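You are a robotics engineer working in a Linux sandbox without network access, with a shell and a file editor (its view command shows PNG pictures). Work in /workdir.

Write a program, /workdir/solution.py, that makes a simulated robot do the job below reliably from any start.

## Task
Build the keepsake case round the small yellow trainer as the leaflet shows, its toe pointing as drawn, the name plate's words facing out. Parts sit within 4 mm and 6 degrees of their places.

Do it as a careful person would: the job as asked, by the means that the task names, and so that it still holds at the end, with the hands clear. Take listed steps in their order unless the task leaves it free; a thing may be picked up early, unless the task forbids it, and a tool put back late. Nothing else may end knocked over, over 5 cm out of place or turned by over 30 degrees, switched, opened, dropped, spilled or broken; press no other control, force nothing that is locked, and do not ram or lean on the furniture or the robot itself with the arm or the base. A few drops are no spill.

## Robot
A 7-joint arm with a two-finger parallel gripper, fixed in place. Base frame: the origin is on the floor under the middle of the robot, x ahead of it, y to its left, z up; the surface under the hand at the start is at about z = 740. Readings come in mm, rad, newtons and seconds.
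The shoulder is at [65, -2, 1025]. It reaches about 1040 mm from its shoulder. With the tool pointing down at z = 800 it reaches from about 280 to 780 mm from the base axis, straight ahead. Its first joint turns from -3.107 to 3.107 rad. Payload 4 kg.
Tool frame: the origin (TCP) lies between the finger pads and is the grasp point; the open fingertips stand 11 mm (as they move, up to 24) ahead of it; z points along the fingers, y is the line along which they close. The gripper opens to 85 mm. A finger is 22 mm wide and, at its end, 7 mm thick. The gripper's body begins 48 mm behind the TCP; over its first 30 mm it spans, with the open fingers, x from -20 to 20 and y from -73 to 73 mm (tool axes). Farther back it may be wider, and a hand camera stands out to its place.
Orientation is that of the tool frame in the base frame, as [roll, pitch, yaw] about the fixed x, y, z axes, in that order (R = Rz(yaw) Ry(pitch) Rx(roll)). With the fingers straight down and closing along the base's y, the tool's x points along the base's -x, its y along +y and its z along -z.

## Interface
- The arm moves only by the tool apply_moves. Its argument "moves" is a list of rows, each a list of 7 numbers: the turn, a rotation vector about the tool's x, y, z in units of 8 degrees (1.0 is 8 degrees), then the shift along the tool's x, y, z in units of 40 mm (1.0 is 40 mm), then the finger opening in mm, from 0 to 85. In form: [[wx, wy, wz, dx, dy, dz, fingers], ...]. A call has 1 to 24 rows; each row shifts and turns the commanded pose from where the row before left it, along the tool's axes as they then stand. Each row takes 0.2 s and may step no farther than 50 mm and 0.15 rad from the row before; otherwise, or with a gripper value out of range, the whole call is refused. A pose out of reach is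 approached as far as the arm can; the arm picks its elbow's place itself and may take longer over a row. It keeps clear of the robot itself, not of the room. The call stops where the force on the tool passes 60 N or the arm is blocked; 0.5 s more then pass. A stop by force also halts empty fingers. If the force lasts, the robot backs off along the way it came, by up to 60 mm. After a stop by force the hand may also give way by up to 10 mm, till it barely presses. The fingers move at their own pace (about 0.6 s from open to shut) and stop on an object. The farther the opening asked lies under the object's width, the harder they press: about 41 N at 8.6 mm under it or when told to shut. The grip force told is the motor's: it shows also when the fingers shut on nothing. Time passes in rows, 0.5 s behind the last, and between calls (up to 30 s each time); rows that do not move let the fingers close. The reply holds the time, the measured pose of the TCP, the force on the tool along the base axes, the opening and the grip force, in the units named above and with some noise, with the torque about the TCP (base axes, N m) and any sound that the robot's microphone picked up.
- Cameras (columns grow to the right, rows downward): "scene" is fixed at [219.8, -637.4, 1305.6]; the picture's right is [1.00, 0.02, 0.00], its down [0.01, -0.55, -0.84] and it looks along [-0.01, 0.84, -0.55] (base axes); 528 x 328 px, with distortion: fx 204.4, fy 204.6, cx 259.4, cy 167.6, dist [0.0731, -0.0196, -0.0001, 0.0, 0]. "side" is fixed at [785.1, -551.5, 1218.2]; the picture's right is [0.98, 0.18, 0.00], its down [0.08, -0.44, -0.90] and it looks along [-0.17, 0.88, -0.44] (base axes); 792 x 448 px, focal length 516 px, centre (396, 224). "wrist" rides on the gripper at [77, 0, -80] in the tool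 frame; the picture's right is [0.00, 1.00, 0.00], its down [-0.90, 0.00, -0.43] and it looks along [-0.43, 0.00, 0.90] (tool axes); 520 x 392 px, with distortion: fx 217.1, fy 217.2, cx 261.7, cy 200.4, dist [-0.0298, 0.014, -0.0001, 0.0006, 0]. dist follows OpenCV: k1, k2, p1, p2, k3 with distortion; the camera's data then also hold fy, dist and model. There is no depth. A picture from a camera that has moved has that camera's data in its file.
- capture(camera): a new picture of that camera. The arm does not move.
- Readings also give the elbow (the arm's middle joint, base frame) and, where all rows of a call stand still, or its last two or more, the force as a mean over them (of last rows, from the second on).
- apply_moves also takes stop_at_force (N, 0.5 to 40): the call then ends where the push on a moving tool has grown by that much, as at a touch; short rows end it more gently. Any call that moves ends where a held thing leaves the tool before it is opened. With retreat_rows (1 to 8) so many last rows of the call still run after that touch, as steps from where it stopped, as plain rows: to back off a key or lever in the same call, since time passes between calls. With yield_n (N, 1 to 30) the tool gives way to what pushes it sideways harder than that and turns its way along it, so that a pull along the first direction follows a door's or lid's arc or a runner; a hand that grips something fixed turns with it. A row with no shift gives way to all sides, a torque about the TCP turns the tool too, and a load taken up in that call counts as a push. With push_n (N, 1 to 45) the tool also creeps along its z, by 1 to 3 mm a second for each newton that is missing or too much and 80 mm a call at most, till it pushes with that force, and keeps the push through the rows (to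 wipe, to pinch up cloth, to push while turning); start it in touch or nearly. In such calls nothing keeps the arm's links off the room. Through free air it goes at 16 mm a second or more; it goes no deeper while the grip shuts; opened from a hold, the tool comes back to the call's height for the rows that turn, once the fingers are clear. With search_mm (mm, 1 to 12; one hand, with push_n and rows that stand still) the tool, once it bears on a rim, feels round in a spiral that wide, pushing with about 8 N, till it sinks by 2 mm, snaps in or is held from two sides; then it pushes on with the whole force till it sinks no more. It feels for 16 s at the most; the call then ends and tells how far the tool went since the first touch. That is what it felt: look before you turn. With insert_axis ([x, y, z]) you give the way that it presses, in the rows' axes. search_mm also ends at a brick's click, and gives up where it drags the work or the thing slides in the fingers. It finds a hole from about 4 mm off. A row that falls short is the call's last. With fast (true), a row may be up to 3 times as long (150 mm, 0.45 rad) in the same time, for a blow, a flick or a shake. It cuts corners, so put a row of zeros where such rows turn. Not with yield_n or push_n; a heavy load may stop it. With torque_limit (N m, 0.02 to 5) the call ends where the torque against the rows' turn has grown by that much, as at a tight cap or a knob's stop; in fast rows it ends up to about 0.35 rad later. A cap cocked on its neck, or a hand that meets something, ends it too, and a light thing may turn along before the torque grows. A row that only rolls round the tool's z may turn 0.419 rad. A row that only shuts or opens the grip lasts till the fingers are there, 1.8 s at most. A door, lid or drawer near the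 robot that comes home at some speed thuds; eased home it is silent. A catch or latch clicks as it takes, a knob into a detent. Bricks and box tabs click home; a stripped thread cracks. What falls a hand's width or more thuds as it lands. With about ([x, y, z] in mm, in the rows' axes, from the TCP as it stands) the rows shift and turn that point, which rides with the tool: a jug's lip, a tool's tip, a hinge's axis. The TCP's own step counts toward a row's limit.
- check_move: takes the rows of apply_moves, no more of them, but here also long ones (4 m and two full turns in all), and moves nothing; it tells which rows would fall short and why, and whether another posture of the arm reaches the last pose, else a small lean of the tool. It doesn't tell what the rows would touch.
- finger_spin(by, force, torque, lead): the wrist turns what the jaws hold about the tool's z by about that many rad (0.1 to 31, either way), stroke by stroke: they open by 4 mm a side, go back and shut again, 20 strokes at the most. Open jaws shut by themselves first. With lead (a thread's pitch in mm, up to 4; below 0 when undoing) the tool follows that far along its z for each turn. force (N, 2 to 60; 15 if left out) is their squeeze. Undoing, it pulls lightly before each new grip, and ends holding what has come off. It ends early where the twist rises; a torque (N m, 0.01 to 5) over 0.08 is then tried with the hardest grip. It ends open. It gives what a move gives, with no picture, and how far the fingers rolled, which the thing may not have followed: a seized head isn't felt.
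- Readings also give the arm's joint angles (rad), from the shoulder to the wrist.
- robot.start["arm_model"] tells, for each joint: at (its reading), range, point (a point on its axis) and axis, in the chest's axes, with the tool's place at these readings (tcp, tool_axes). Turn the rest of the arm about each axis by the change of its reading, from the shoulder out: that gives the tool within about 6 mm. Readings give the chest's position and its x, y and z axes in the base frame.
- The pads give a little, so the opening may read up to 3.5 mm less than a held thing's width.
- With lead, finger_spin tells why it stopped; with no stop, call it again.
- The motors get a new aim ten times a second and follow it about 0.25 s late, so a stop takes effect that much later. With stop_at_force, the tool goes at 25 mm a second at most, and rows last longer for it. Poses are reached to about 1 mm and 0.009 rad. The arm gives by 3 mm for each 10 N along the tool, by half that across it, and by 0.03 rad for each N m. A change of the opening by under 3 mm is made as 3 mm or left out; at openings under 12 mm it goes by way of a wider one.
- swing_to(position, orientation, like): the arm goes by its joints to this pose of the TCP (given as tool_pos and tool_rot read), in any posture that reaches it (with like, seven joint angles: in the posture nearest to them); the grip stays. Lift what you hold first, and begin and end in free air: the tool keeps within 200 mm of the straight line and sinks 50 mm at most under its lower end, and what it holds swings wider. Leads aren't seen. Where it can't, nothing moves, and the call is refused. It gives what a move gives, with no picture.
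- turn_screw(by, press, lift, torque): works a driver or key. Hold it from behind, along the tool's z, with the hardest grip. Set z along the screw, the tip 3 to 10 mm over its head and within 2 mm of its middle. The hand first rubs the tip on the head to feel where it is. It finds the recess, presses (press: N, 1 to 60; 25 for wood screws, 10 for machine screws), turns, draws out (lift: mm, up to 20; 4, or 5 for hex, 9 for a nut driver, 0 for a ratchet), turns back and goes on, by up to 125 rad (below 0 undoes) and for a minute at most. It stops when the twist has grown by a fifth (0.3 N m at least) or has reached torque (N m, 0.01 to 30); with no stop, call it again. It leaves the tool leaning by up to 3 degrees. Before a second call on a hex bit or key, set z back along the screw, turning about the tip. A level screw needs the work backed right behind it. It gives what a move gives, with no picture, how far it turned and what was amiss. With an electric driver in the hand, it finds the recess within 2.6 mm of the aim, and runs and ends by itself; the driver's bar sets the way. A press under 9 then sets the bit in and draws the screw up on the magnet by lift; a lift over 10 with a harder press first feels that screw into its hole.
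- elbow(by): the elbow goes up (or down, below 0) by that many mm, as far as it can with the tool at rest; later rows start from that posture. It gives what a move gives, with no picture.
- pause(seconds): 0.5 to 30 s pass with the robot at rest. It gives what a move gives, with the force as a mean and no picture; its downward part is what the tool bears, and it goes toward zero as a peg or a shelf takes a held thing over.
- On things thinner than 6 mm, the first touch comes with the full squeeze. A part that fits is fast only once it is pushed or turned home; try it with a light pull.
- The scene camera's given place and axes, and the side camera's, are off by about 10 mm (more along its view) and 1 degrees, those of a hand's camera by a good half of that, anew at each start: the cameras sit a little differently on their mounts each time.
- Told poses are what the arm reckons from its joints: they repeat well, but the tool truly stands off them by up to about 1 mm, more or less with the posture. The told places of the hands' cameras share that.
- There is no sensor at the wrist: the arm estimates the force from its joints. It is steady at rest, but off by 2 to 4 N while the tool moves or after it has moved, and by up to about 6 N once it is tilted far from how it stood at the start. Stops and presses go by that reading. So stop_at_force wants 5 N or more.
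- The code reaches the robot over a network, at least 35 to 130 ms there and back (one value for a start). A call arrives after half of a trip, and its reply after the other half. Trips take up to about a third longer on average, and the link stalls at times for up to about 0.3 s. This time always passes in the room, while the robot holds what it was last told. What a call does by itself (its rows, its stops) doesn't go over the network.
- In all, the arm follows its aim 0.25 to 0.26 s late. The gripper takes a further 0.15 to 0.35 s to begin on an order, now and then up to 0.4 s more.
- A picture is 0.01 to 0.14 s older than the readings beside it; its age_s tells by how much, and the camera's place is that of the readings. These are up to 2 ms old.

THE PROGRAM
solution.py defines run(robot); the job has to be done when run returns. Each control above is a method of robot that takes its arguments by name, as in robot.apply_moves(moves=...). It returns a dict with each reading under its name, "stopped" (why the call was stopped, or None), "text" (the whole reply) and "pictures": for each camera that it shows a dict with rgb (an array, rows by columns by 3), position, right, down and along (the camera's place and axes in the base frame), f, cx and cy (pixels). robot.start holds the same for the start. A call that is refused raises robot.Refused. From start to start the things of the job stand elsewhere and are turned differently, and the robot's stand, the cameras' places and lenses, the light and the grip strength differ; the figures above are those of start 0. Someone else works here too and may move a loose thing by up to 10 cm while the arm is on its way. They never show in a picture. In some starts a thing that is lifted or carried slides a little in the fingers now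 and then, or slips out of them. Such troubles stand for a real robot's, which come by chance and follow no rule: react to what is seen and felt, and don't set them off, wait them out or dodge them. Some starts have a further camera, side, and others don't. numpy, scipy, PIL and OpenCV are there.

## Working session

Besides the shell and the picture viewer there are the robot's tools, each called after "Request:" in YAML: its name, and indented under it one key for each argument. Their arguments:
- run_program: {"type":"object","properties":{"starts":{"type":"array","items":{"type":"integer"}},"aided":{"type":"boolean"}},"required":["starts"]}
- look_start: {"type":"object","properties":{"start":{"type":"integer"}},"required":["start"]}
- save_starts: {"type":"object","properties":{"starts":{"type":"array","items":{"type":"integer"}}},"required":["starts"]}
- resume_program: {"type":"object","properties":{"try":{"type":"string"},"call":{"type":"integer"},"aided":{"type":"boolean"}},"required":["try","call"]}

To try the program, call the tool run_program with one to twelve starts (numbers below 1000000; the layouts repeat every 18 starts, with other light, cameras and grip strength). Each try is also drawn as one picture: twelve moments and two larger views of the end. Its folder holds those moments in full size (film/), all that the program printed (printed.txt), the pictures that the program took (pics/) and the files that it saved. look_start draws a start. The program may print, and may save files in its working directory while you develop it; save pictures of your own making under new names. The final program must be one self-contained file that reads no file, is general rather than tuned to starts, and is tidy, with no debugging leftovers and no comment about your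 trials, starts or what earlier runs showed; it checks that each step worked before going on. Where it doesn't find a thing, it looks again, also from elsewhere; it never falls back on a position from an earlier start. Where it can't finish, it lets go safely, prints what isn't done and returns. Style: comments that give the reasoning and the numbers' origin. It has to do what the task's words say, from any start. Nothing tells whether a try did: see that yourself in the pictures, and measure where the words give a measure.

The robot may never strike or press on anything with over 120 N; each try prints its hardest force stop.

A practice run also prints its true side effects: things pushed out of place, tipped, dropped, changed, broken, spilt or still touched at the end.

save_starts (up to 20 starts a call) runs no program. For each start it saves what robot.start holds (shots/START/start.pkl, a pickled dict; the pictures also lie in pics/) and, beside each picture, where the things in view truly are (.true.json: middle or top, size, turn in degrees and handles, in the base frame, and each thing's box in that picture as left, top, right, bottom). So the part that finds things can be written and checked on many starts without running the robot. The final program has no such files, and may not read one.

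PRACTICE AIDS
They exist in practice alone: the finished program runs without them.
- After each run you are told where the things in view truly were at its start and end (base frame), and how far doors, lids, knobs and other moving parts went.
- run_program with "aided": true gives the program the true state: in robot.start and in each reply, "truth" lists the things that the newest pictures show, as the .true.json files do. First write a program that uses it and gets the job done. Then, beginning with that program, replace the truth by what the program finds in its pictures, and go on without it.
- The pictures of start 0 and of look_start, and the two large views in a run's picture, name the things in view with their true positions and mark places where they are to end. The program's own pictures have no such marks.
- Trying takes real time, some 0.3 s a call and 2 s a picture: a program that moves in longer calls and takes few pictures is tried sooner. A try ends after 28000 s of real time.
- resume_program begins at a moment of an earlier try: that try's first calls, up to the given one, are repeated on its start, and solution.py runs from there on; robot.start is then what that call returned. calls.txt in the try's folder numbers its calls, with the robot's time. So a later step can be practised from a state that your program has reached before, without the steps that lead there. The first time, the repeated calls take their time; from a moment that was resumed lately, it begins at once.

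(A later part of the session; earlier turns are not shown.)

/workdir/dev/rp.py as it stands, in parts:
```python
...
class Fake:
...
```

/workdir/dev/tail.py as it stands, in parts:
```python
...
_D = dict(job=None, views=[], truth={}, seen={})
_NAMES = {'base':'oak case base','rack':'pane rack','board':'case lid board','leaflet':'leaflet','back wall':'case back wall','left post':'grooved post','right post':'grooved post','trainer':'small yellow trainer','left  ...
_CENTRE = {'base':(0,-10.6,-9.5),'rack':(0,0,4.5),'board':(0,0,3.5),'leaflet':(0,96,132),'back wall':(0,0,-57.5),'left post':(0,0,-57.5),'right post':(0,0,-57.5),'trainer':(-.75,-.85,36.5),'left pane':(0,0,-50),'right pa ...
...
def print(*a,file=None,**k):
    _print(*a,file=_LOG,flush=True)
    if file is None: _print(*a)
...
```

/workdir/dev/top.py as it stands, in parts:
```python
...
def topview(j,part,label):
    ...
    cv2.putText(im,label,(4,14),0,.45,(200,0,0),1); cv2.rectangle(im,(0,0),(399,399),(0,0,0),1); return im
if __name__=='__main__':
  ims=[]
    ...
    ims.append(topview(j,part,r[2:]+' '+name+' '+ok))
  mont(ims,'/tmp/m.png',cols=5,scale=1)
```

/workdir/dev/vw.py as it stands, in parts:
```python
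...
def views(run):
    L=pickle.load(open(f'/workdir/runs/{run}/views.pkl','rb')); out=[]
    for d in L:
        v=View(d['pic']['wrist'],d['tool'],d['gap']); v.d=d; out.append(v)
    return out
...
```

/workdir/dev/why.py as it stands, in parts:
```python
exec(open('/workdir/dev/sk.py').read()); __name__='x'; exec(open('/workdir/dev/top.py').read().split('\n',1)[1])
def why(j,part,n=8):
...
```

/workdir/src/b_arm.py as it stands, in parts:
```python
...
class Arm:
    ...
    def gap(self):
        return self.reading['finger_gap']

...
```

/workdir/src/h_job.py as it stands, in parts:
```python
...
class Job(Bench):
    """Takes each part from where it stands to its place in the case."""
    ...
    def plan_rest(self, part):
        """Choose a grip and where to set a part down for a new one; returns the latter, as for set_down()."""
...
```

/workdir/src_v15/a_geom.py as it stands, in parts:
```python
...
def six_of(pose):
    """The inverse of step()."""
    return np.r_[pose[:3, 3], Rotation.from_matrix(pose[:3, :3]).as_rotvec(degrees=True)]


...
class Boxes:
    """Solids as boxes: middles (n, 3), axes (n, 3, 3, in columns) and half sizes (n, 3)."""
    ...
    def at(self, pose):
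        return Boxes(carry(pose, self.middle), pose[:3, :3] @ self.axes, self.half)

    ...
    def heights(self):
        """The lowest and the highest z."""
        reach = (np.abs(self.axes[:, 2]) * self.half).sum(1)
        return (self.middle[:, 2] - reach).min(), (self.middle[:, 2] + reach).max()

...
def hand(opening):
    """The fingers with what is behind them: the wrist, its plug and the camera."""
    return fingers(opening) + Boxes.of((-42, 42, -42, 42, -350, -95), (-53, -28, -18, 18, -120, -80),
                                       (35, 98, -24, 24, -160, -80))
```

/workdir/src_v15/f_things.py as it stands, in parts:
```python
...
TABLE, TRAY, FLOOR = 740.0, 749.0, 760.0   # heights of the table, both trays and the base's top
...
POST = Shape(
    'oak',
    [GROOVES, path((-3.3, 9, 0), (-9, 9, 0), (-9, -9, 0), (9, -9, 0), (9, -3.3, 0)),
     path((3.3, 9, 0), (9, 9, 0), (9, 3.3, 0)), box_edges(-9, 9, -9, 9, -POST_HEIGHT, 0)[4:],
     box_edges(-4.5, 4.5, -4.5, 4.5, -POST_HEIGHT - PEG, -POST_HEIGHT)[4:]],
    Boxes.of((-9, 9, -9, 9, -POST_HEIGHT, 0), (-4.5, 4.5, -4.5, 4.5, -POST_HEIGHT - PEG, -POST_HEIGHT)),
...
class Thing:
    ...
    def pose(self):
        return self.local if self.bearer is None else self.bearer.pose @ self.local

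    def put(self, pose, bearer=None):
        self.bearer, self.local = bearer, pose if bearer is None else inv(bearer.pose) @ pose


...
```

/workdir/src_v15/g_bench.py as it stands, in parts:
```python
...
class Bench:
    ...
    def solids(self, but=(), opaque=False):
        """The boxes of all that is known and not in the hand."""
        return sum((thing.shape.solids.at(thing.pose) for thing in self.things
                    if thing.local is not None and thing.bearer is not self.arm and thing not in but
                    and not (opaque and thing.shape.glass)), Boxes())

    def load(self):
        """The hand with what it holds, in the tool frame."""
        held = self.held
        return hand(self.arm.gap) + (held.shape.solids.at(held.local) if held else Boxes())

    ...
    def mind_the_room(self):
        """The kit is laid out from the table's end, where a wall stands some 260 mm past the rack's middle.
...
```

```bash
cd /workdir; for k in 139 2 9; do echo "=== $k"; awk '/PERTURB/{p=1} p' runs/047_start$k/log.txt | grep -vE 'confirm|twins|review' | cut -c1-230 | head -70; done
```

```text
=== 139
PERTURB left post 0.3 11.1 3.8
 146.1 v13 before the grip: left post {sup 0.88/0.72 n236 d [-0.   0.2  0.4  0.   0.   0.2] ±[0.1 0.1 0.2 0.  0.  0.4] TRUE-EST[0.3 -0.3 -1.2 yaw -0.6 tilt 0]} {sup 0.88/0.88 n139 d [-0.1  0.1  0.   0.   0.  -0.2] ±[0.2 0.1 0.3 0.
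 150.6 v13 gripped: left post 17.9 believed TRUE-EST[-3.2 -0.6 -12.2 yaw -0.5 tilt 0]
 152.5 v13 plan: left post 1.2 1 1 [  0.     0.    -9.58 180.     0.     0.  ]
 164.4 v14 hover: left post believed TRUE-EST[-3.6 -0.5 -12.0 yaw -0.1 tilt 4]
   [apply_moves] 168.3 stopped=stopped in row 6: the force on the tool changed by as much as was asked; the commanded pose now lies on the row's line, as far along as the tool got sound=None F=[-2.7, 0.6, 1.5] gap=17.9
 168.3 v14 felt: left post [0 0] 24.8 [-2.7  0.6  1.5]
   [apply_moves] 175.6 stopped=stopped in row 15: the force on the tool changed by as much as was asked; the commanded pose now lies on the row's line, as far along as the tool got sound=None F=[-1.5, -0.1, 2.0] gap=17.9
 175.6 v14 felt: left post [ 0 -6] 24.7 [-1.5 -0.1  2. ]
 195.9 v15 in hand: left post [-7.29  0.    0.85  0.    3.68 -0.  ] {sup 0.95/0.95 n117 d [ 0.6  0.1  0.6  0.1 -3.7 -0. ] ±[0.4 0.1 0.5 0.1 0.2 0.3] TRUE-EST[0.6 -0.2 -0.7 yaw -0.1 tilt 4]} believed TRUE-EST[126.2 56.3 36.8 yaw -0
 202.1 v15 felt: left post [0 0] 0.5 [-2.4  0.9  7. ]
   TRUTH NEW grooved post [359.0, 467.0, 804.0] -51.0 0 was [477.0, 401.0, 859.0] -51.0
 213.4 v16 placed: left post {sup 0.95/0.58 n212 d [-0.4 -0.4  0.1  0.   0.   0.4] ±[0.2 0.2 0.3 0.  0.  0.5] TRUE-EST[0.6 0.2 -0.6 yaw -0.3 tilt 0]} [-0.37 -0.44  0.1   0.    0.    0.36]
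IN left post
 217.3 v17 located: right post {sup 0.82/0.75 n100 d [0.  0.  0.1 0.  0.  0.1] ±[0.1 0.1 0.3 0.  0.  0.6] TRUE-EST[0.7 -0.3 -0.7 yaw -0.3 tilt 0]}
 217.3 v17 plan: right post 1.0 26 1 [  0.     0.    -9.58 180.     0.     0.  ]
PERTURB right post 0 9.9 0
 226.4 v18 before the grip: right post {sup 0.83/0.83 n267 d [ 0.   0.1  0.1  0.   0.  -0.1] ±[0.1 0.1 0.2 0.  0.  0.4] TRUE-EST[0.7 -0.4 -0.9 yaw -0.2 tilt 0]} {sup 0.84/0.84 n166 d [ 0.2  0.1  0.2  0.   0.  -0.7] ±[0.2 0.1 0.3 0
 231.1 v18 gripped: right post 17.9 believed TRUE-EST[0.7 -0.4 -10.7 yaw 0.0 tilt 0]
 233.1 v18 plan: right post 0.8 1 1 [  0.     0.    -9.58 180.     0.     0.  ]
   [swing_to] 239.9 stopped=the held thing left the tool; the commanded pose is now the measured one sound=None F=[0.4, 1.2, 0.5] gap=1.9
 239.9 v18 slipped: right post [ 500.9   291.24 1017.25   -0.2    -0.07   38.79] [591.79 176.77 867.39   0.     0.   -42.77]
Trouble with the right post: the right post slipped out of the fingers.
   TRUTH NEW grooved post [501.0, 291.0, 804.0] 39.0 0 was [359.0, 467.0, 804.0] -51.0
 316.5 v26 sought: right post {sup 0.93/0.70 n1312 d [ 0.   0.   0.2  0.1 -0.1 -0.2] ±[0.  0.  0.1 0.1 0.1 0.2] TRUE-EST[-0.6 -0.5 -0.2 yaw 1.0 tilt 0]} 0.48 [0. 0. 1.]
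 316.5 v26 grooves: [1.31 1.37 0.02 0.01]
 316.5 v26 plan: right post 0.8 21 1 [  0.     0.    -9.58 180.     0.     0.  ]
 343.5 v26 gripped: right post 17.9 believed TRUE-EST[-0.6 -0.6 -0.2 yaw 1.0 tilt 0]
 345.5 v26 plan: right post 0.8 1 1 [  0.     0.    -9.58 180.     0.     0.  ]
   [apply_moves] 347.9 stopped=stopped in row 10: the held thing left the tool; the commanded pose is now the measured one sound=None F=[-0.5, -0.3, -0.1] gap=1.9
 347.9 v26 slipped: right post [500.49 291.12 993.48   0.15  -0.15  37.99] [501.15 291.67 861.68   0.11  -0.04  37.97]
Trouble with the right post: the right post slipped out of the fingers.
   TRUTH NEW grooved post [581.0, 285.0, 758.0] -57.0 90 was [501.0, 291.0, 804.0] 39.0
 422.2 v34 sought: right post {sup 0.84/0.72 n1538 d [ 0.   0.1 -0.1 -0.1 -0.1 -1. ] ±[0.1 0.  0.1 0.1 0.2 0.3] TRUE-EST[1.0 -0.5 -0.7 yaw -36.5 tilt 90]} 1.41 [1.   0.01 0.01]
 422.2 v34 grooves: [1.28 0.5  0.5  0.5 ]
 422.2 v34 plan: right post 18.9 44 4948 [ 22.78  -0.   -93.15   0.   -60.    -0.  ]
 422.2 v34 plan: right post 7.0 147 194 [ 16.42  -0.   -80.    -0.   -90.    -0.  ]
 422.2 v34 rest: right post [295.34 506.21 749.   -70.06 -68.78 -70.06] [1. 0. 0.] 4 tilt 30.4 2.8
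 464.5 v34 gripped: right post 17.9 believed TRUE-EST[1.0 -1.0 -0.7 yaw -35.3 tilt 90]
 484.9 v34 felt: right post [0 0] -0.4 [0.  1.7 5.3]
   TRUTH NEW grooved post [295.0, 448.0, 749.0] -2.0 90 was [581.0, 285.0, 758.0] -57.0
 546.5 v41 sought: right post {sup 0.90/0.75 n1335 d [-0.3  0.2  0.1  0.2  0.1 -1.1] ±[0.  0.1 0.1 0.2 0.1 0.3] TRUE-EST[0.0 0.1 -0.6 yaw -1.0 tilt 90]} 0.92 [-0.02  1.   -0.  ]
 546.5 v41 grooves: [0.5  0.88 0.5  0.5 ]
 546.5 v41 plan: right post 7.0 146 5186 [  0.    16.42 -80.    69.28 -69.28  69.28]
 546.5 v41 rest: right post [427.63 376.32 873.64   0.     0.   109.13] [0. 0. 1.] 4 tilt 0.0 0.6
 583.9 v41 gripped: right post 17.9 believed TRUE-EST[-0.3 0.0 -0.6 yaw -1.0 tilt 90]
 590.4 v41 refused: 3 [ 1.35  0.69  0.    2.43 -1.01 -1.55  0.02] [1.012, 0.229, -0.058, 1.726, 0.009, 1.185, 0.482] it found no way there; nothing moved
   [apply_moves] 603.3 stopped=stopped in row 4: the held thing left the tool; the commanded pose is now the measured one sound=None F=[-1.2, -0.6, -0.8] gap=1.9
 603.3 v41 slipped: right post [ 427.07  376.21 1000.17   -0.08   -0.1   109.17] [296.1  506.12 749.     1.15 126.76 126.76]
Trouble with the right post: the right post slipped out of the fingers.
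   TRUTH NEW grooved post [428.0, 376.0, 817.0] -160.0 0 was [295.0, 448.0, 749.0] -2.0
 680.8 v49 sought: right post {sup 0.87/0.74 n1381 d [-0. -0. -0. -0.  0. -0.] ±[0.  0.  0.1 0.1 0.1 0.2] TRUE-EST[0.0 0.7 -0.4 yaw 1.2 tilt 0]} 0.55 [-0. -0.  1.]
 680.8 v49 grooves: [ 1.38  0.94 -0.02  0.01]
 680.8 v49 plan: right post 1.3 26 1 [   0.     -0.     -9.58  127.28 -127.28   -0.  ]
 705.0 v49 gripped: right post 17.9 believed TRUE-EST[0.4 0.7 0.4 yaw 1.2 tilt 0]
 707.0 v49 plan: right post 1.1 1 1 [   0.     -0.     -9.58  127.28 -127.28   -0.  ]
   [apply_moves] 708.2 stopped=stopped in row 5: the held thing left the tool; the commanded pose is now the measured one sound=None F=[0.2, 2.3, 1.5] gap=2.6
 708.2 v49 slipped: right post [ 427.21  376.39  951.26   -0.05   -0.01 -161.2 ] [ 427.78  376.65  874.06    0.      0.   -161.17]
Trouble with the right post: the right post slipped out of the fingers.
 778.2 v57 sought: right post {sup 0.87/0.80 n1382 d [-0. -0.  0.  0.  0. -0.] ±[0.  0.  0.1 0.1 0.1 0.2] TRUE-EST[0.6 -0.2 -0.2 yaw 0.5 tilt 0]} 0.54 [-0. -0.  1.]
 778.2 v57 grooves: [ 1.45  0.87 -0.02  0.  ]
 778.2 v57 plan: right post 1.3 26 1 [   0.     -0.     -9.58  127.28 -127.28   -0.  ]
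 805.0 v57 gripped: right post 17.9 believed TRUE-EST[0.4 -0.2 0.7 yaw 0.5 tilt 0]
 807.0 v57 plan: right post 1.1 1 1 [   0.     -0.     -9.58  127.28 -127.28   -0.  ]
 824.3 v58 hover: right post believed TRUE-EST[-0.1 0.6 -23.4 yaw 0.1 tilt 0]
   [apply_moves] 828.4 stopped=stopped in row 7: the force on the tool changed by as much as was asked; the commanded pose now lies on the row's line, as far along as the tool got sound=None F=[0.9, 2.1, 0.9] gap=17.9
 828.4 v58 felt: right post [0 0] 23.6 [0.9 2.1 0.9]
   [apply_moves] 834.1 stopped=stopped in row 7: the force on the tool changed by as much as was asked; the commanded pose now lies on the row's line, as far along as the tool got sound=None F=[0.5, 2.9, 1.6] gap=17.9
 834.1 v58 felt: right post [ 0 -6] 36.3 [0.5 2.9 1.6]
 841.0 v58 felt: right post [0 0] -0.0 [-1.1  0.6  6.5]
=== 2
PERTURB left post 0 11.4 0
 193.0 v16 before the grip: left post {sup 0.86/0.85 n240 d [-0.   0.1  0.3  0.   0.   0.3] ±[0.1 0.1 0.2 0.  0.  0.4] TRUE-EST[-0.2 0.3 -0.8 yaw 0.5 tilt 0]} {sup 0.86/0.78 n141 d [-0.1  0.  -0.   0.   0.   0. ] ±[0.2 0.1 0.3 0. 
 197.6 v16 gripped: left post 18.0 believed TRUE-EST[-0.2 0.0 -12.2 yaw 0.8 tilt 0]
 199.6 v16 plan: left post 0.9 1 1 [  0.     0.    -9.58 180.     0.     0.  ]
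 214.7 v17 hover: left post believed TRUE-EST[-0.4 0.9 -11.3 yaw 0.4 tilt 0]
   [apply_moves] 220.3 stopped=stopped in row 13: the force on the tool changed by as much as was asked; the commanded pose now lies on the row's line, as far along as the tool got sound=None F=[-0.8, -2.0, 2.8] gap=18.0
 220.3 v17 felt: left post [0 0] 11.8 [-0.8 -2.   2.8]
   [apply_moves] 226.1 stopped=stopped in row 7: the force on the tool changed by as much as was asked; the commanded pose now lies on the row's line, as far along as the tool got sound=None F=[0.3, 0.0, 2.4] gap=18.0
 226.1 v17 felt: left post [ 0 -6] 24.9 [0.3 0.  2.4]
 232.8 v17 felt: left post [0 0] -0.1 [-0.9 -1.8  7.3]
   TRUTH NEW grooved post [541.0, 195.0, 804.0] 64.0 0 was [540.0, 195.0, 824.0] 64.0
 244.2 v18 placed: left post {sup 0.97/0.70 n213 d [-0.7 -0.2  0.   0.   0.  -1.1] ±[0.2 0.  0.3 0.  0.  0.3] TRUE-EST[0.5 0.5 -0.5 yaw 1.5 tilt 0]} [-0.69 -0.18  0.05  0.    0.   -1.1 ]
IN left post
 251.4 v19 located: right post {sup 0.81/0.80 n96 d [ 0.  -0.1  0.   0.   0.  -0.1] ±[0.1 0.1 0.3 0.  0.  0.6] TRUE-EST[-0.2 -0.2 -0.6 yaw 1.1 tilt 0]}
 251.4 v19 plan: right post 3.8 20 1 [  2.16   0.    -9.77 179.32  -0.   -15.69]
PERTURB right post -1.3 14.8 3.5
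 260.4 v20 before the grip: right post {sup 0.83/0.82 n264 d [-0.   0.3  0.4  0.   0.   0.3] ±[0.1 0.1 0.2 0.  0.  0.4] TRUE-EST[-0.2 -0.5 -1.0 yaw 0.9 tilt 0]} {sup 0.89/0.89 n164 d [-0.   0.   0.1  0.   0.  -0. ] ±[0.2 0.1 0.3 0
 265.0 v20 gripped: right post 18.0 believed TRUE-EST[-2.0 0.0 -16.0 yaw 1.0 tilt 0]
 267.0 v20 plan: right post 2.2 1 1 [  2.16   0.    -9.77 179.32  -0.   -15.69]
 269.6 v20 refused: 3 [ 0.67  0.97 -0.    0.44  0.16  1.66  2.03] [0.079, 0.983, 0.024, 0.403, -0.113, 1.829, -0.909] it found no way there; nothing moved
   [swing_to] 273.7 stopped=the held thing left the tool; the commanded pose is now the measured one sound=None F=[0.5, -1.1, -0.1] gap=2.0
 273.7 v20 slipped: right post [ 679.07  200.86 1014.38    1.17   -8.3    34.05] [710.49  78.22 867.52   0.     0.   -46.85]
Trouble with the right post: the right post slipped out of the fingers.
   TRUTH NEW grooved post [622.0, 162.0, 749.0] 113.0 90 was [541.0, 195.0, 804.0] 64.0
 347.2 v28 sought: right post {sup 0.86/0.74 n1648 d [ 0.   0.  -0.  -0.   0.   0.1] ±[0.  0.1 0.1 0.2 0.1 0.3] TRUE-EST[0.1 0.4 0.4 yaw -0.9 tilt 90]} 1.07 [0.02 1.   0.  ]
 347.2 v28 grooves: [0.5 0.9 0.5 0.5]
 347.2 v28 plan: right post 11.1 111 3894 [ -0.    25.01  -1.01  97.52  97.52 -45.48]
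 347.2 v28 rest: right post [514.67 254.41 875.36   0.     0.    23.66] [0. 0. 1.] 4 tilt 40.0 4.8
   [apply_moves] 393.3 stopped=stopped in row 7: the force on the tool changed by as much as was asked; the commanded pose now lies on the row's line, as far along as the tool got sound=None F=[-0.1, -0.4, 0.2] gap=29.9
Trouble with the right post: the fingers stand 29.9 mm apart at the right post (stopped in row 7: the force on the tool changed by as much as was asked; the commanded pose now lies on the row's line, as far along as the tool got).
 480.9 v36 sought: right post {sup 0.81/0.63 n1530 d [ 0.  -0.  -0.  -0.   0.   0.1] ±[0.1 0.  0.1 0.1 0.2 0.3] TRUE-EST[0.5 -0.2 0.5 yaw 19.1 tilt 90]} 1.07 [ 1. -0.  0.]
 480.9 v36 grooves: [0.85 0.5  0.5  0.5 ]
 480.9 v36 plan: right post 11.2 111 4076 [ 25.01   0.    -1.01 163.14  -0.   -76.07]
 480.9 v36 rest: right post [515.11 254.63 875.49   0.     0.   -56.2 ] [0. 0. 1.] 4 tilt 40.0 4.8
   [apply_moves] 526.5 stopped=stopped in row 7: the force on the tool changed by as much as was asked; the commanded pose now lies on the row's line, as far along as the tool got sound=None F=[-1.4, 0.7, -1.1] gap=29.9
Trouble with the right post: the fingers stand 29.9 mm apart at the right post (stopped in row 7: the force on the tool changed by as much as was asked; the commanded pose now lies on the row's line, as far along as the tool got).
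 615.2 v44 sought: right post {sup 0.82/0.56 n1513 d [-0.  -0.   0.   0.   0.   0.2] ±[0.1 0.  0.1 0.1 0.2 0.3] TRUE-EST[0.3 -0.0 0.4 yaw -0.8 tilt 90]} 1.06 [ 1.   -0.03  0.  ]
 615.2 v44 grooves: [0.88 0.5  0.5  0.5 ]
 615.2 v44 plan: right post 11.2 112 3982 [ 25.01   0.    -1.01 163.14  -0.   -76.07]
 615.2 v44 rest: right post [515.38 254.8  875.2    0.     0.   -56.19] [0. 0. 1.] 4 tilt 40.0 4.8
   [apply_moves] 661.0 stopped=stopped in row 7: the force on the tool changed by as much as was asked; the commanded pose now lies on the row's line, as far along as the tool got sound=None F=[-0.1, -0.4, -0.9] gap=29.9
Trouble with the right post: the fingers stand 29.9 mm apart at the right post (stopped in row 7: the force on the tool changed by as much as was asked; the commanded pose now lies on the row's line, as far along as the tool got).
 748.6 v52 sought: right post {sup 0.83/0.54 n1512 d [-0.1  0.  -0.   0.   0.2 -0.1] ±[0.1 0.  0.1 0.1 0.2 0.3] TRUE-EST[0.6 0.0 0.4 yaw 2.0 tilt 90]} 1.08 [ 1.   -0.02  0.  ]
 748.6 v52 grooves: [0.94 0.5  0.5  0.5 ]
 748.6 v52 plan: right post 11.2 112 4040 [ 25.01   0.    -1.01 163.14  -0.   -76.07]
 748.6 v52 rest: right post [515.83 255.05 875.28   0.     0.   -56.1 ] [0. 0. 1.] 4 tilt 40.0 4.8
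   [apply_moves] 794.6 stopped=stopped in row 7: the force on the tool changed by as much as was asked; the commanded pose now lies on the row's line, as far along as the tool got sound=None F=[0.2, -0.8, 0.9] gap=29.9
Trouble with the right post: the fingers stand 29.9 mm apart at the right post (stopped in row 7: the force on the tool changed by as much as was asked; the commanded pose now lies on the row's line, as far along as the tool got).
 883.1 v60 sought: right post {sup 0.84/0.68 n1519 d [-0.1  0.  -0.1  0.1  0.2  0.2] ±[0.1 0.  0.1 0.1 0.2 0.3] TRUE-EST[0.4 -0.0 0.4 yaw 2.0 tilt 90]} 1.07 [ 1.   -0.03  0.  ]
 883.1 v60 grooves: [0.95 0.5  0.5  0.5 ]
 883.1 v60 plan: right post 11.2 111 4072 [ 25.01   0.    -1.01 163.14  -0.   -76.07]
 883.1 v60 rest: right post [515.79 255.2  875.63   0.     0.   -56.1 ] [0. 0. 1.] 4 tilt 40.0 4.8
   [apply_moves] 928.8 stopped=stopped in row 7: the force on the tool changed by as much as was asked; the commanded pose now lies on the row's line, as far along as the tool got sound=None F=[-0.2, -1.3, -0.1] gap=29.9
Trouble with the right post: the fingers stand 29.9 mm apart at the right post (stopped in row 7: the force on the tool changed by as much as was asked; the commanded pose now lies on the row's line, as far along as the tool got).
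1017.7 v68 sought: right post {sup 0.84/0.71 n1534 d [ 0.   0.  -0.  -0.   0.   0.1] ±[0.  0.1 0.1 0.2 0.1 0.3] TRUE-EST[0.1 0.5 0.3 yaw -0.9 tilt 90]} 1.07 [0.01 1.   0.  ]
1017.7 v68 grooves: [0.5  0.95 0.5  0.5 ]
1017.7 v68 plan: right post 11.2 114 3906 [ -0.    25.01  -1.01  97.52  97.52 -45.48]
1017.7 v68 rest: right post [516.3  255.33 875.25   0.     0.    23.94] [0. 0. 1.] 4 tilt 40.0 4.8
   [apply_moves] 1061.9 stopped=stopped in row 7: the force on the tool changed by as much as was asked; the commanded pose now lies on the row's line, as far along as the tool got sound=None F=[-1.0, -1.6, 0.5] gap=29.9
1064.2 v68 gripped: right post 18.0 believed TRUE-EST[-0.1 0.0 0.3 yaw -0.9 tilt 90]
1096.3 v68 felt: right post [0 0] 1.7 [ 1.6 -3.2  6.8]
   TRUTH NEW grooved post [516.0, 255.0, 818.0] 114.0 0 was [622.0, 162.0, 749.0] 113.0
1185.1 v76 sought: right post {sup 0.92/0.77 n1282 d [ 0.  0. -0.  0. -0. -0.] ±[0.  0.  0.1 0.1 0.1 0.2] TRUE-EST[-0.4 0.3 -0.5 yaw 0.8 tilt 0]} 0.64 [-0. -0.  1.]
1185.1 v76 grooves: [ 0.62  0.93 -0.01  0.04]
1185.1 v76 plan: right post 2.0 21 1 [   0.      2.16   -9.77  122.05 -122.05   10.68]
1211.8 v76 gripped: right post 18.0 believed TRUE-EST[-0.3 0.3 1.5 yaw 0.5 tilt 0]
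1213.8 v76 plan: right post 1.9 1 1 [   0.      2.16   -9.77  122.05 -122.05   10.68]
   [apply_moves] 1216.5 stopped=stopped in row 10: the held thing left the tool; the commanded pose is now the measured one sound=None F=[1.8, 0.7, -0.1] gap=4.1
1216.5 v76 slipped: right post [ 515.64  255.35 1016.97   -0.2     0.13  113.46] [516.08 255.47 873.97  -0.    -0.   113.23]
Trouble with the right post: the right post slipped out of the fingers.
=== 9
PERTURB left post 0 15.2 0
 180.9 v13 before the grip: left post {sup 0.94/0.83 n245 d [-0.1 -0.1  0.3  0.   0.   0.3] ±[0.1 0.1 0.2 0.  0.  0.4] TRUE-EST[0.4 -0.0 -1.1 yaw -0.6 tilt 0]} {sup 0.99/0.99 n140 d [-0.1 -0.2 -0.1  0.   0.  -0.4] ±[0.1 0.2 0.3 0.
 185.5 v13 gripped: left post 18.0 believed TRUE-EST[0.3 -0.0 -16.3 yaw -0.9 tilt 0]
 187.6 v13 plan: left post 1.1 1 1 [ -0.     0.    -9.58 127.28 127.28   0.  ]
 204.6 v14 hover: left post believed TRUE-EST[0.3 0.3 -15.6 yaw -0.9 tilt 0]
   [apply_moves] 210.1 stopped=stopped in row 12: the force on the tool changed by as much as was asked; the commanded pose now lies on the row's line, as far along as the tool got sound=None F=[1.7, 0.1, 1.2] gap=18.0
 210.1 v14 felt: left post [0 0] 15.6 [1.7 0.1 1.2]
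   [apply_moves] 216.1 stopped=stopped in row 7: the force on the tool changed by as much as was asked; the commanded pose now lies on the row's line, as far along as the tool got sound=None F=[-0.6, -0.1, -0.3] gap=18.0
 216.1 v14 felt: left post [ 0 -6] 28.8 [-0.6 -0.1 -0.3]
 223.2 v14 felt: left post [0 0] -0.0 [-1.9 -0.5  3.4]
   TRUTH NEW grooved post [480.0, 383.0, 804.0] -132.0 0 was [480.0, 382.0, 820.0] -133.0
 230.8 v15 placed: left post {sup 0.87/0.80 n208 d [-0.1 -0.4  0.1  0.   0.  -0.3] ±[0.2 0.2 0.3 0.  0.  0.6] TRUE-EST[-0.2 0.3 -0.6 yaw 0.2 tilt 0]} [-0.15 -0.44  0.1   0.    0.   -0.29]
IN left post
 240.0 v16 located: right post {sup 0.84/0.80 n99 d [-0.   0.   0.1  0.   0.  -0.1] ±[0.1 0.1 0.3 0.  0.  0.5] TRUE-EST[-0.3 0.1 -0.6 yaw -0.4 tilt 0]}
 240.0 v16 plan: right post 1.0 27 1 [ -0.     0.    -9.58 127.28 127.28   0.  ]
PERTURB right post 1.2 15.7 -3.0
 245.2 v17 before the grip: right post {sup 0.94/0.90 n240 d [ 0.  -0.   0.2  0.   0.   0. ] ±[0.1 0.1 0.2 0.  0.  0.4] TRUE-EST[-0.3 0.1 -0.8 yaw -0.4 tilt 0]} {sup 0.96/0.89 n141 d [ 0.1 -0.   0.   0.   0.   0.2] ±[0.1 0.2 0.3 0
 249.8 v17 gripped: right post 18.0 believed TRUE-EST[-0.4 1.7 -16.5 yaw -0.3 tilt 0]
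 251.8 v17 plan: right post 0.8 1 1 [ -0.     0.    -9.58 127.28 127.28   0.  ]
 264.4 v18 hover: right post believed TRUE-EST[0.0 1.8 -15.7 yaw -0.0 tilt 3]
   [apply_moves] 268.3 stopped=stopped in row 4: the force on the tool changed by as much as was asked; the commanded pose now lies on the row's line, as far along as the tool got sound=None F=[-1.2, 0.0, -0.3] gap=18.0
 268.3 v18 felt: right post [0 0] 28.9 [-1.2  0.  -0.3]
   [apply_moves] 277.0 stopped=stopped in row 21: the force on the tool changed by as much as was asked; the commanded pose now lies on the row's line, as far along as the tool got sound=None F=[1.5, 1.7, 2.6] gap=18.0
 277.0 v18 felt: right post [ 0 -6] 20.6 [1.5 1.7 2.6]
 298.8 v19 in hand: right post [-0.    7.5  -0.79  3.99  0.   -0.  ] {sup 0.92/0.58 n116 d [-0.5  0.2 -1.1 -0.1  4.  -0.1] ±[0.5 0.1 0.5 0.1 0.2 0.3] TRUE-EST[0.3 -2.1 -7.6 yaw 0.0 tilt 3]} believed TRUE-EST[50.2 133.8 23.9 yaw -0
   [apply_moves] 305.7 stopped=stopped in row 4: the force on the tool changed by as much as was asked; the commanded pose now lies on the row's line, as far along as the tool got sound=None F=[1.6, 2.0, -0.2] gap=18.0
 305.7 v19 felt: right post [0 0] 7.4 [ 1.6  2.  -0.2]
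 327.8 v20 in hand: right post [0.   2.73 0.36 4.18 0.   0.  ] {sup 0.89/0.89 n120 d [ 4.7  0.3  0.   0.   4.2 -0.1] ±[0.6 0.1 0.5 0.1 0.3 0.3] TRUE-EST[-0.2 -0.5 -7.5 yaw 0.0 tilt 0]} believed TRUE-EST[50.4 125.4 30.0 yaw -0.1 ti
   [apply_moves] 333.2 stopped=stopped in row 5: the force on the tool changed by as much as was asked; the commanded pose now lies on the row's line, as far along as the tool got sound=None F=[-1.4, 1.0, 1.2] gap=18.0
 333.2 v20 felt: right post [0.  1.5] 13.1 [-1.4  1.   1.2]
   TRUTH NEW oak case base [431.0, 270.0, 750.0] -132.0 0 was [434.0, 272.0, 750.0] -132.0
   TRUTH NEW case back wall [477.0, 230.0, 804.0] -132.0 0 was [479.0, 232.0, 805.0] -132.0
 355.4 v21 in hand: right post [-0.    0.79  0.46  0.35  0.    0.  ] {sup 0.92/0.92 n122 d [-0.2  0.3  0.5 -0.   0.3 -0.1] ±[0.5 0.1 0.4 0.1 0.3 0.3] TRUE-EST[0.3 -1.1 -8.0 yaw -0.2 tilt 4]} believed TRUE-EST[51.2 128.5 24.1 yaw -
   [apply_moves] 359.4 stopped=stopped in row 5: the force on the tool changed by as much as was asked; the commanded pose now lies on the row's line, as far along as the tool got sound=None F=[0.7, 1.2, -0.8] gap=18.0
 359.4 v21 felt: right post [-0.  -1.5] 12.4 [ 0.7  1.2 -0.8]
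 381.4 v22 in hand: right post [-0.    1.63 -0.22  0.81 -0.    0.  ] {sup 0.90/0.90 n117 d [-0.2  0.3 -0.2  0.1  0.8 -0.1] ±[0.6 0.1 0.4 0.1 0.3 0.3] TRUE-EST[0.3 -0.8 -8.2 yaw 0.1 tilt 3]} believed TRUE-EST[49.9 129.5 22.3 yaw -0
   [apply_moves] 385.1 stopped=stopped in row 5: the force on the tool changed by as much as was asked; the commanded pose now lies on the row's line, as far along as the tool got sound=None F=[0.2, 0.3, -2.3] gap=18.0
 385.1 v22 felt: right post [1.3  0.75] 14.8 [ 0.2  0.3 -2.3]
 407.3 v23 in hand: right post [ 0.    0.09  0.38 -0.12 -0.    0.  ] {sup 0.91/0.70 n121 d [-0.3  0.3  0.4 -0.2 -0.1 -0.1] ±[0.5 0.1 0.4 0.1 0.3 0.3] TRUE-EST[-0.5 -1.1 -8.8 yaw -0.1 tilt 4]} believed TRUE-EST[48.5 130.0 21.3 yaw 
   [apply_moves] 411.5 stopped=stopped in row 7: the force on the tool changed by as much as was asked; the commanded pose now lies on the row's line, as far along as the tool got sound=None F=[1.7, -0.6, -0.6] gap=18.0
 411.5 v23 felt: right post [-1.3  -0.75] 13.7 [ 1.7 -0.6 -0.6]
 433.8 v24 in hand: right post [-0.    1.11  0.21  0.44 -0.    0.  ] {sup 0.91/0.84 n121 d [-0.3  0.3  0.2  0.1  0.4 -0. ] ±[0.6 0.1 0.4 0.1 0.3 0.3] TRUE-EST[0.6 -1.4 -8.5 yaw -0.2 tilt 3]} believed TRUE-EST[51.7 130.2 20.7 yaw -
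   [apply_moves] 437.5 stopped=stopped in row 5: the force on the tool changed by as much as was asked; the commanded pose now lies on the row's line, as far along as the tool got sound=None F=[0.7, 0.8, -1.2] gap=18.0
 437.5 v24 felt: right post [-1.3   0.75] 14.1 [ 0.7  0.8 -1.2]
 459.8 v25 in hand: right post [-0.    0.11 -0.14  0.11 -0.    0.  ] {sup 0.90/0.63 n122 d [ 0.1  0.3 -0.1  0.   0.1 -0.1] ±[0.6 0.1 0.4 0.1 0.3 0.3] TRUE-EST[-0.1 -1.8 -8.2 yaw -0.1 tilt 4]} believed TRUE-EST[50.4 128.7 21.6 yaw 
   [apply_moves] 463.7 stopped=stopped in row 5: the force on the tool changed by as much as was asked; the commanded pose now lies on the row's line, as far along as the tool got sound=None F=[1.1, 2.4, -0.8] gap=18.0
 463.7 v25 felt: right post [ 1.3  -0.75] 14.0 [ 1.1  2.4 -0.8]
Trouble with the right post: the right post does not go in.
 463.7 v25 plan: right post 0.8 1 1 [ -0.     0.    -9.58 127.28 127.28   0.  ]
 474.4 v26 hover: right post believed TRUE-EST[-0.1 -2.0 -8.0 yaw -0.2 tilt 4]
 495.4 v27 in hand: right post [-0.   -2.07 -2.9  -1.95  0.    0.  ] {sup 0.94/0.94 n123 d [-1.3  0.3 -3.1  0.  -2.  -0. ] ±[0.6 0.1 0.5 0.1 0.3 0.3] TRUE-EST[-0.4 -0.7 -5.1 yaw -0.1 tilt 4]} believed TRUE-EST[50.7 124.7 4.2 yaw -
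   [apply_moves] 500.3 stopped=stopped in row 8: the force on the tool changed by as much as was asked; the commanded pose now lies on the row's line, as far along as the tool got sound=None F=[1.0, 0.8, 0.1] gap=18.0
 500.3 v27 felt: right post [0 0] 18.6 [1.  0.8 0.1]
   [apply_moves] 507.7 stopped=stopped in row 13: the force on the tool changed by as much as was asked; the commanded pose now lies on the row's line, as far along as the tool got sound=None F=[0.6, 0.3, 2.2] gap=18.0
 507.7 v27 felt: right post [ 0 -6] 18.3 [0.6 0.3 2.2]
 529.9 v28 in hand: right post [ 0.   -2.31  0.54 -1.47  0.   -0.  ] {sup 0.97/0.92 n119 d [-0.5  0.2  0.5  0.1 -1.5 -0. ] ±[0.5 0.1 0.5 0.1 0.3 0.3] TRUE-EST[0.1 -0.1 -0.4 yaw -0.7 tilt 2]} believed TRUE-EST[48.5 135.9 33.5 yaw -
   [apply_moves] 536.2 stopped=stopped in row 6: the force on the tool changed by as much as was asked; the commanded pose now lies on the row's line, as far along as the tool got sound=None F=[1.1, 1.3, 1.1] gap=18.0
 536.2 v28 felt: right post [0 0] 0.8 [1.1 1.3 1.1]
   TRUTH NEW oak case base [431.0, 267.0, 750.0] -131.0 0 was [431.0, 270.0, 750.0] -132.0
   TRUTH NEW grooved post [327.0, 208.0, 804.0] -42.0 0 was [449.0, 273.0, 856.0] -42.0
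 546.7 v29 placed: right post {sup 0.99/0.99 n210 d [-0.6 -0.7  0.2  0.   0.  -0.2] ±[0.2 0.2 0.3 0.  0.  0.5] TRUE-EST[0.0 0.7 -0.7 yaw -0.9 tilt 0]} [-0.59 -0.66  0.23  0.    0.   -0.17]
IN right post
cpu 35
```

```bash
cd /workdir && for k in 5 51 6; do echo "=== $k"; awk '/PERTURB/{p=1} p' runs/047_start$k/log.txt | grep -E 'PERTURB|felt|in hand|IN |Trouble' | cut -c1-230 | head -40; done
```

```text
=== 5
PERTURB left post 0 9.1 0
 186.3 v14 felt: left post [0 0] 9.8 [ 0.3  0.  -2.7]
 192.9 v14 felt: left post [ 0 -6] 22.8 [ 1.1  0.1 -2.1]
 199.9 v14 felt: left post [0 0] -0.2 [-1.8  0.7  2.7]
IN left post
PERTURB right post -0.1 11.3 3.7
 247.0 v18 felt: right post [0 0] 24.4 [0.3 0.  0.6]
 254.9 v18 felt: right post [ 0 -6] 24.5 [ 1.1  0.6 -1.4]
 276.0 v19 in hand: right post [-0.   -6.22  0.66 -3.45  0.   -0.  ] {sup 0.96/0.92 n113 d [-0.1 -0.3  0.5  0.1 -3.5 -0. ] ±[0.4 0.1 0.5 0.1 0.2 0.3] TRUE-EST[1.1 0.0 -0.5 yaw 0.5 tilt 4]} believed TRUE-EST[51.7 130.7 35.8 yaw 0.5
 282.4 v19 felt: right post [0 0] 0.7 [ 0.5 -0.4  3.8]
IN right post
=== 51
PERTURB left post 0 14.9 0
 178.3 v14 felt: left post [0 0] 15.9 [-1.3 -1.5  3.7]
 184.3 v14 felt: left post [ 0 -6] 28.9 [-0.8 -1.6  2.8]
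 191.2 v14 felt: left post [0 0] 0.0 [-0.6 -2.3  7.2]
IN left post
PERTURB right post 0 12.2 0
 238.6 v18 felt: right post [0 0] 12.7 [-1.1  0.1  2.1]
 244.4 v18 felt: right post [ 0 -6] 25.6 [-0.4 -1.9  4.2]
 251.4 v18 felt: right post [0 0] 0.3 [-1.6 -1.1  9.8]
IN right post
=== 6
PERTURB left post 0 8.6 0
 176.1 v14 felt: left post [0 0] 9.6 [-1.  -1.3  2.6]
 182.4 v14 felt: left post [ 0 -6] 22.6 [ 0.9 -2.3  1.1]
 188.9 v14 felt: left post [0 0] 0.1 [-0.7 -2.5  6.4]
IN left post
PERTURB right post 0 15.2 0
 247.9 v18 felt: right post [0 0] 17.7 [ 1.3 -0.6  1.7]
 254.0 v18 felt: right post [ 0 -6] 30.5 [ 0.7 -2.2  0.9]
 260.9 v18 felt: right post [0 0] 0.2 [-0.8 -2.2  3.9]
IN right post
```

```bash
cd /workdir && cat > /tmp/g2.py <<'E'
import sys; sys.argv=['x']
exec(open('/workdir/dev/top.py').read().split("if __name__")[0])
V=pickle.load(open('/workdir/runs/047_start2/views.pkl','rb'))
d=V[36]; T=V[37]['things']
j=Job(Fake(2))
for t in j.things: t.put(T[t.name])
p=j.parts[2]; p.astray=True
for q in j.parts[:2]: q.put(q.pose,j.base)
j.mind_the_room()
print('post',six_of(p.pose),p.pose[2,:3],[ (t['name'],t['centre'],t['yaw']) for t in d['truth'] if t['name'] in('grooved post','oak case base','case lid board')], (p.pose@POST.middle)[:3,3])
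r=j.plan_rest(p); g=p.grip; P=p.pose@g.pose
print(six_of(g.pose),g.width,g.opening,g.cost,P)
H=hand(g.opening)
for t in j.things:
    S=t.shape.solids.at(t.pose); gaps=[Boxes(H.middle[i],H.axes[i],H.half[i]).at(P).gap(S) for i in range(len(H.middle))]
    if min(gaps)<30: print(t.name,np.round(gaps,1))
print('table',np.round([Boxes(H.middle[i],H.axes[i],H.half[i]).at(P).heights[0]-TABLE for i in range(len(H.middle))],1))
im=topview(j,p,'x'); cv2.imwrite('/tmp/m.png',np.hstack([cv2.resize(im,(392,392)),V[35]['pic']['wrist']['rgb'][...,::-1],V[36]['pic']['wrist']['rgb'][...,::-1]]))
E
python3 /tmp/g2.py; sed -n 330,345p src/f_things.py; grep -n "class Ground" -A60 src/f_zlost.py | head -90
```

```text
post [569.83 139.11 749.    18.76 -88.57  18.76] [ 1. -0.  0.] [('oak case base', [556.0, 314.0, 750.0], 64.0), ('grooved post', [541.0, 195.0, 804.0], 64.0), ('grooved post', [622.0, 162.0, 749.0], 113.0), ('case lid board', [795.0, 97.0, 752.0], -46.0)] [616.45 159.79 749.  ]
[ 25.01   0.    -1.01 163.14  -0.   -76.07] 18 30 4.847615417813152 [[  0.7    0.41   0.59 570.75]
 [  0.31  -0.91   0.26 139.52]
 [  0.64   0.    -0.77 774.01]
 [  0.     0.     0.     1.  ]]
base [38.7  0.9  9.7 17.5 38.4 38.4 47.8 60.  60.  60. ]
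board [60.  59.  60.  60.  26.2 30.2 36.3 60.  60.  60. ]
left post [ 0.9 27.9 21.4  4.4 60.  60.  60.  26.2 60.  26.4]
right post [59.6  6.   9.2 27.2  6.   9.2 27.2 60.  60.  60. ]
table [ 57.9   9.8  25.1  33.1   9.8  25.1  33.1  79.8  61.2 117.8]
    push = stop if pressed else 0
    if push == np.inf:
        return
    # The pad gains on the edge as it rises, so that the edge can't slip off it.
    way = [pad(share * (slant - 10), push + 3 + 8 * share, overlap) for share in np.linspace(1, 0, 6)]
    way = [shift(*-8 * (way[0] @ turn(y=-lean))[:3, 2]) @ way[0], *way,
           pad(0, -4 - overlap * np.cos(np.radians(slant)), overlap)]
    cost += 5 + slant / 15 + abs(lean) / 10 + 16 / (overlap + 4) + span / 60 + 6 * pressed + push / 30
    for heading in (0, 180):
        # It is taken to be as deep in the hand as it can get; by how much it isn't is felt later.
        grip = Grip(hinge @ shift(0, 1.5, span - overlap - 20) @ turn(y=lean), heading, 0, 3, cost, depth=0, play=29)
        grip.taking = way @ shift(0, grip.opening / 2, fingertip(grip.opening)) @ pointing_down(heading)
        yield grip


def face_holds(xs, zs):
126:class Ground:
127-    """The height of what is known, in cells of 2 mm round a point."""
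128-
129-    def __init__(self, solids, middle, radius=500):
130-        self.corner, self.heights = middle[:2] - radius, np.full((radius, radius), TABLE, np.float32)
131-        points = skin(solids, 1.5)[0]
132-        np.maximum.at(self.heights, self.cells(points), points[:, 2])
133-
134-    def cells(self, points):
135-        cells = np.clip((points[..., :2] - self.corner) / 2, 0, len(self.heights) - 1).astype(int)
136-        return cells[..., 0], cells[..., 1]
137-
138-    def room(self, points):
139-        return points[..., 2] - self.heights[self.cells(points)]
140-
141-    def snapped(self, shape, pose):
142-        """What is nearly square on level ground is exactly so; the pictures tell that to only some 6 mm."""
143-        flat, points = shape.squared(pose), skin(shape.solids, 8)[0]
144-        spots = carry(flat, points)
145-        room = self.room(spots[spots[:, 2] < spots[:, 2].min() + 0.3])
146-        flat = shift(z=-room.min()) @ flat
147-        return flat if np.ptp(room) < 0.5 and np.abs(carry(flat, points) - carry(pose, points)).max() < 7 else pose
148-
149-    def level_spots(self, shape, way, frames, uneven):
150-        """Poses, turned by `way` and any yaw, in which a shape rests with room round it.
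151-
152-        The ground under it may be `uneven` by that much; it is then set down on the highest point.
153-        """
154-        # The table's edges aren't known, but between the things that stand on it there is table.
155-        firm = cv2.fillConvexPoly(np.zeros(self.heights.shape, np.uint8), cv2.convexHull(
156-            np.argwhere(self.heights.T > TABLE).astype(np.int32)), 1) > 0
157-        firm = minimum_filter(firm, 9) & (maximum_filter(self.heights, 9) - minimum_filter(self.heights, 9) < uneven)
158-        start = way @ inv(shape.middle)
159-        start = shift(z=-shape.solids.at(start).heights[0]) @ start
160-        points = carry(start, skin(shape.solids, 12)[0])
161-        grid = [shift(x, y) for x in range(-180, 181, 36) for y in range(-180, 181, 18)]
162-        poses = (np.array(frames)[:, None, None] @ np.array(grid)[:, None]
163-                 @ [turn(z=yaw) for yaw in range(0, 360, 20)]).reshape(-1, 4, 4)
164-        feet = self.cells(spread_over(poses, points[points[:, 2] < 0.3]))
165-        poses[:, 2, 3] = self.heights[feet].max(1)
166-        level = np.ptp(self.heights[feet], axis=1) < uneven
167-        poses = poses[firm[feet].all(1) & level & (poses[:, 2, 3] < FLOOR + 2)]
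168-        spots = spread_over(poses, points)
169-        beside = maximum_filter(self.heights, 21)[self.cells(spots)].max(1)
170-        return poses[(self.room(spots).min(1) > -0.5) & (beside < poses[:, 2, 3] + 25)] @ start
171-
172-
173-def likely_poses(shape, clues, ground, middle, radius, guesses=()):
174-    """The poses, lying any way, in which a shape best covers the clues; the best comes first.
175-
176-    Thousands of random poses climb uphill in ever smaller steps, and the worse ones drop out.
177-    """
178-    random = np.random.default_rng(0)
179-    cover = Cover(shape, clues, ground, 7, 0.3)
180-    places = np.r_[middle[:2], TABLE] + random.uniform((-radius, -radius, 0), (radius, radius, 150), (200000, 3))
181-    promise = sum(np.max([clue.score(places[:, None], (clue.eye - places)[:, None], kind)
182-                          for kind in range(len(clue.odds))], axis=0) for clue in cover.clues)
183-    poses = np.tile(np.eye(4), (4000, 1, 1))
184-    poses[:, :3, 3] = places[np.argsort(-promise)[:8000:2]]
185-    poses[:, :3, :3] = Rotation.random(len(poses), random).as_matrix()
186-    # Half of them start square to the table, as things mostly lie.
```

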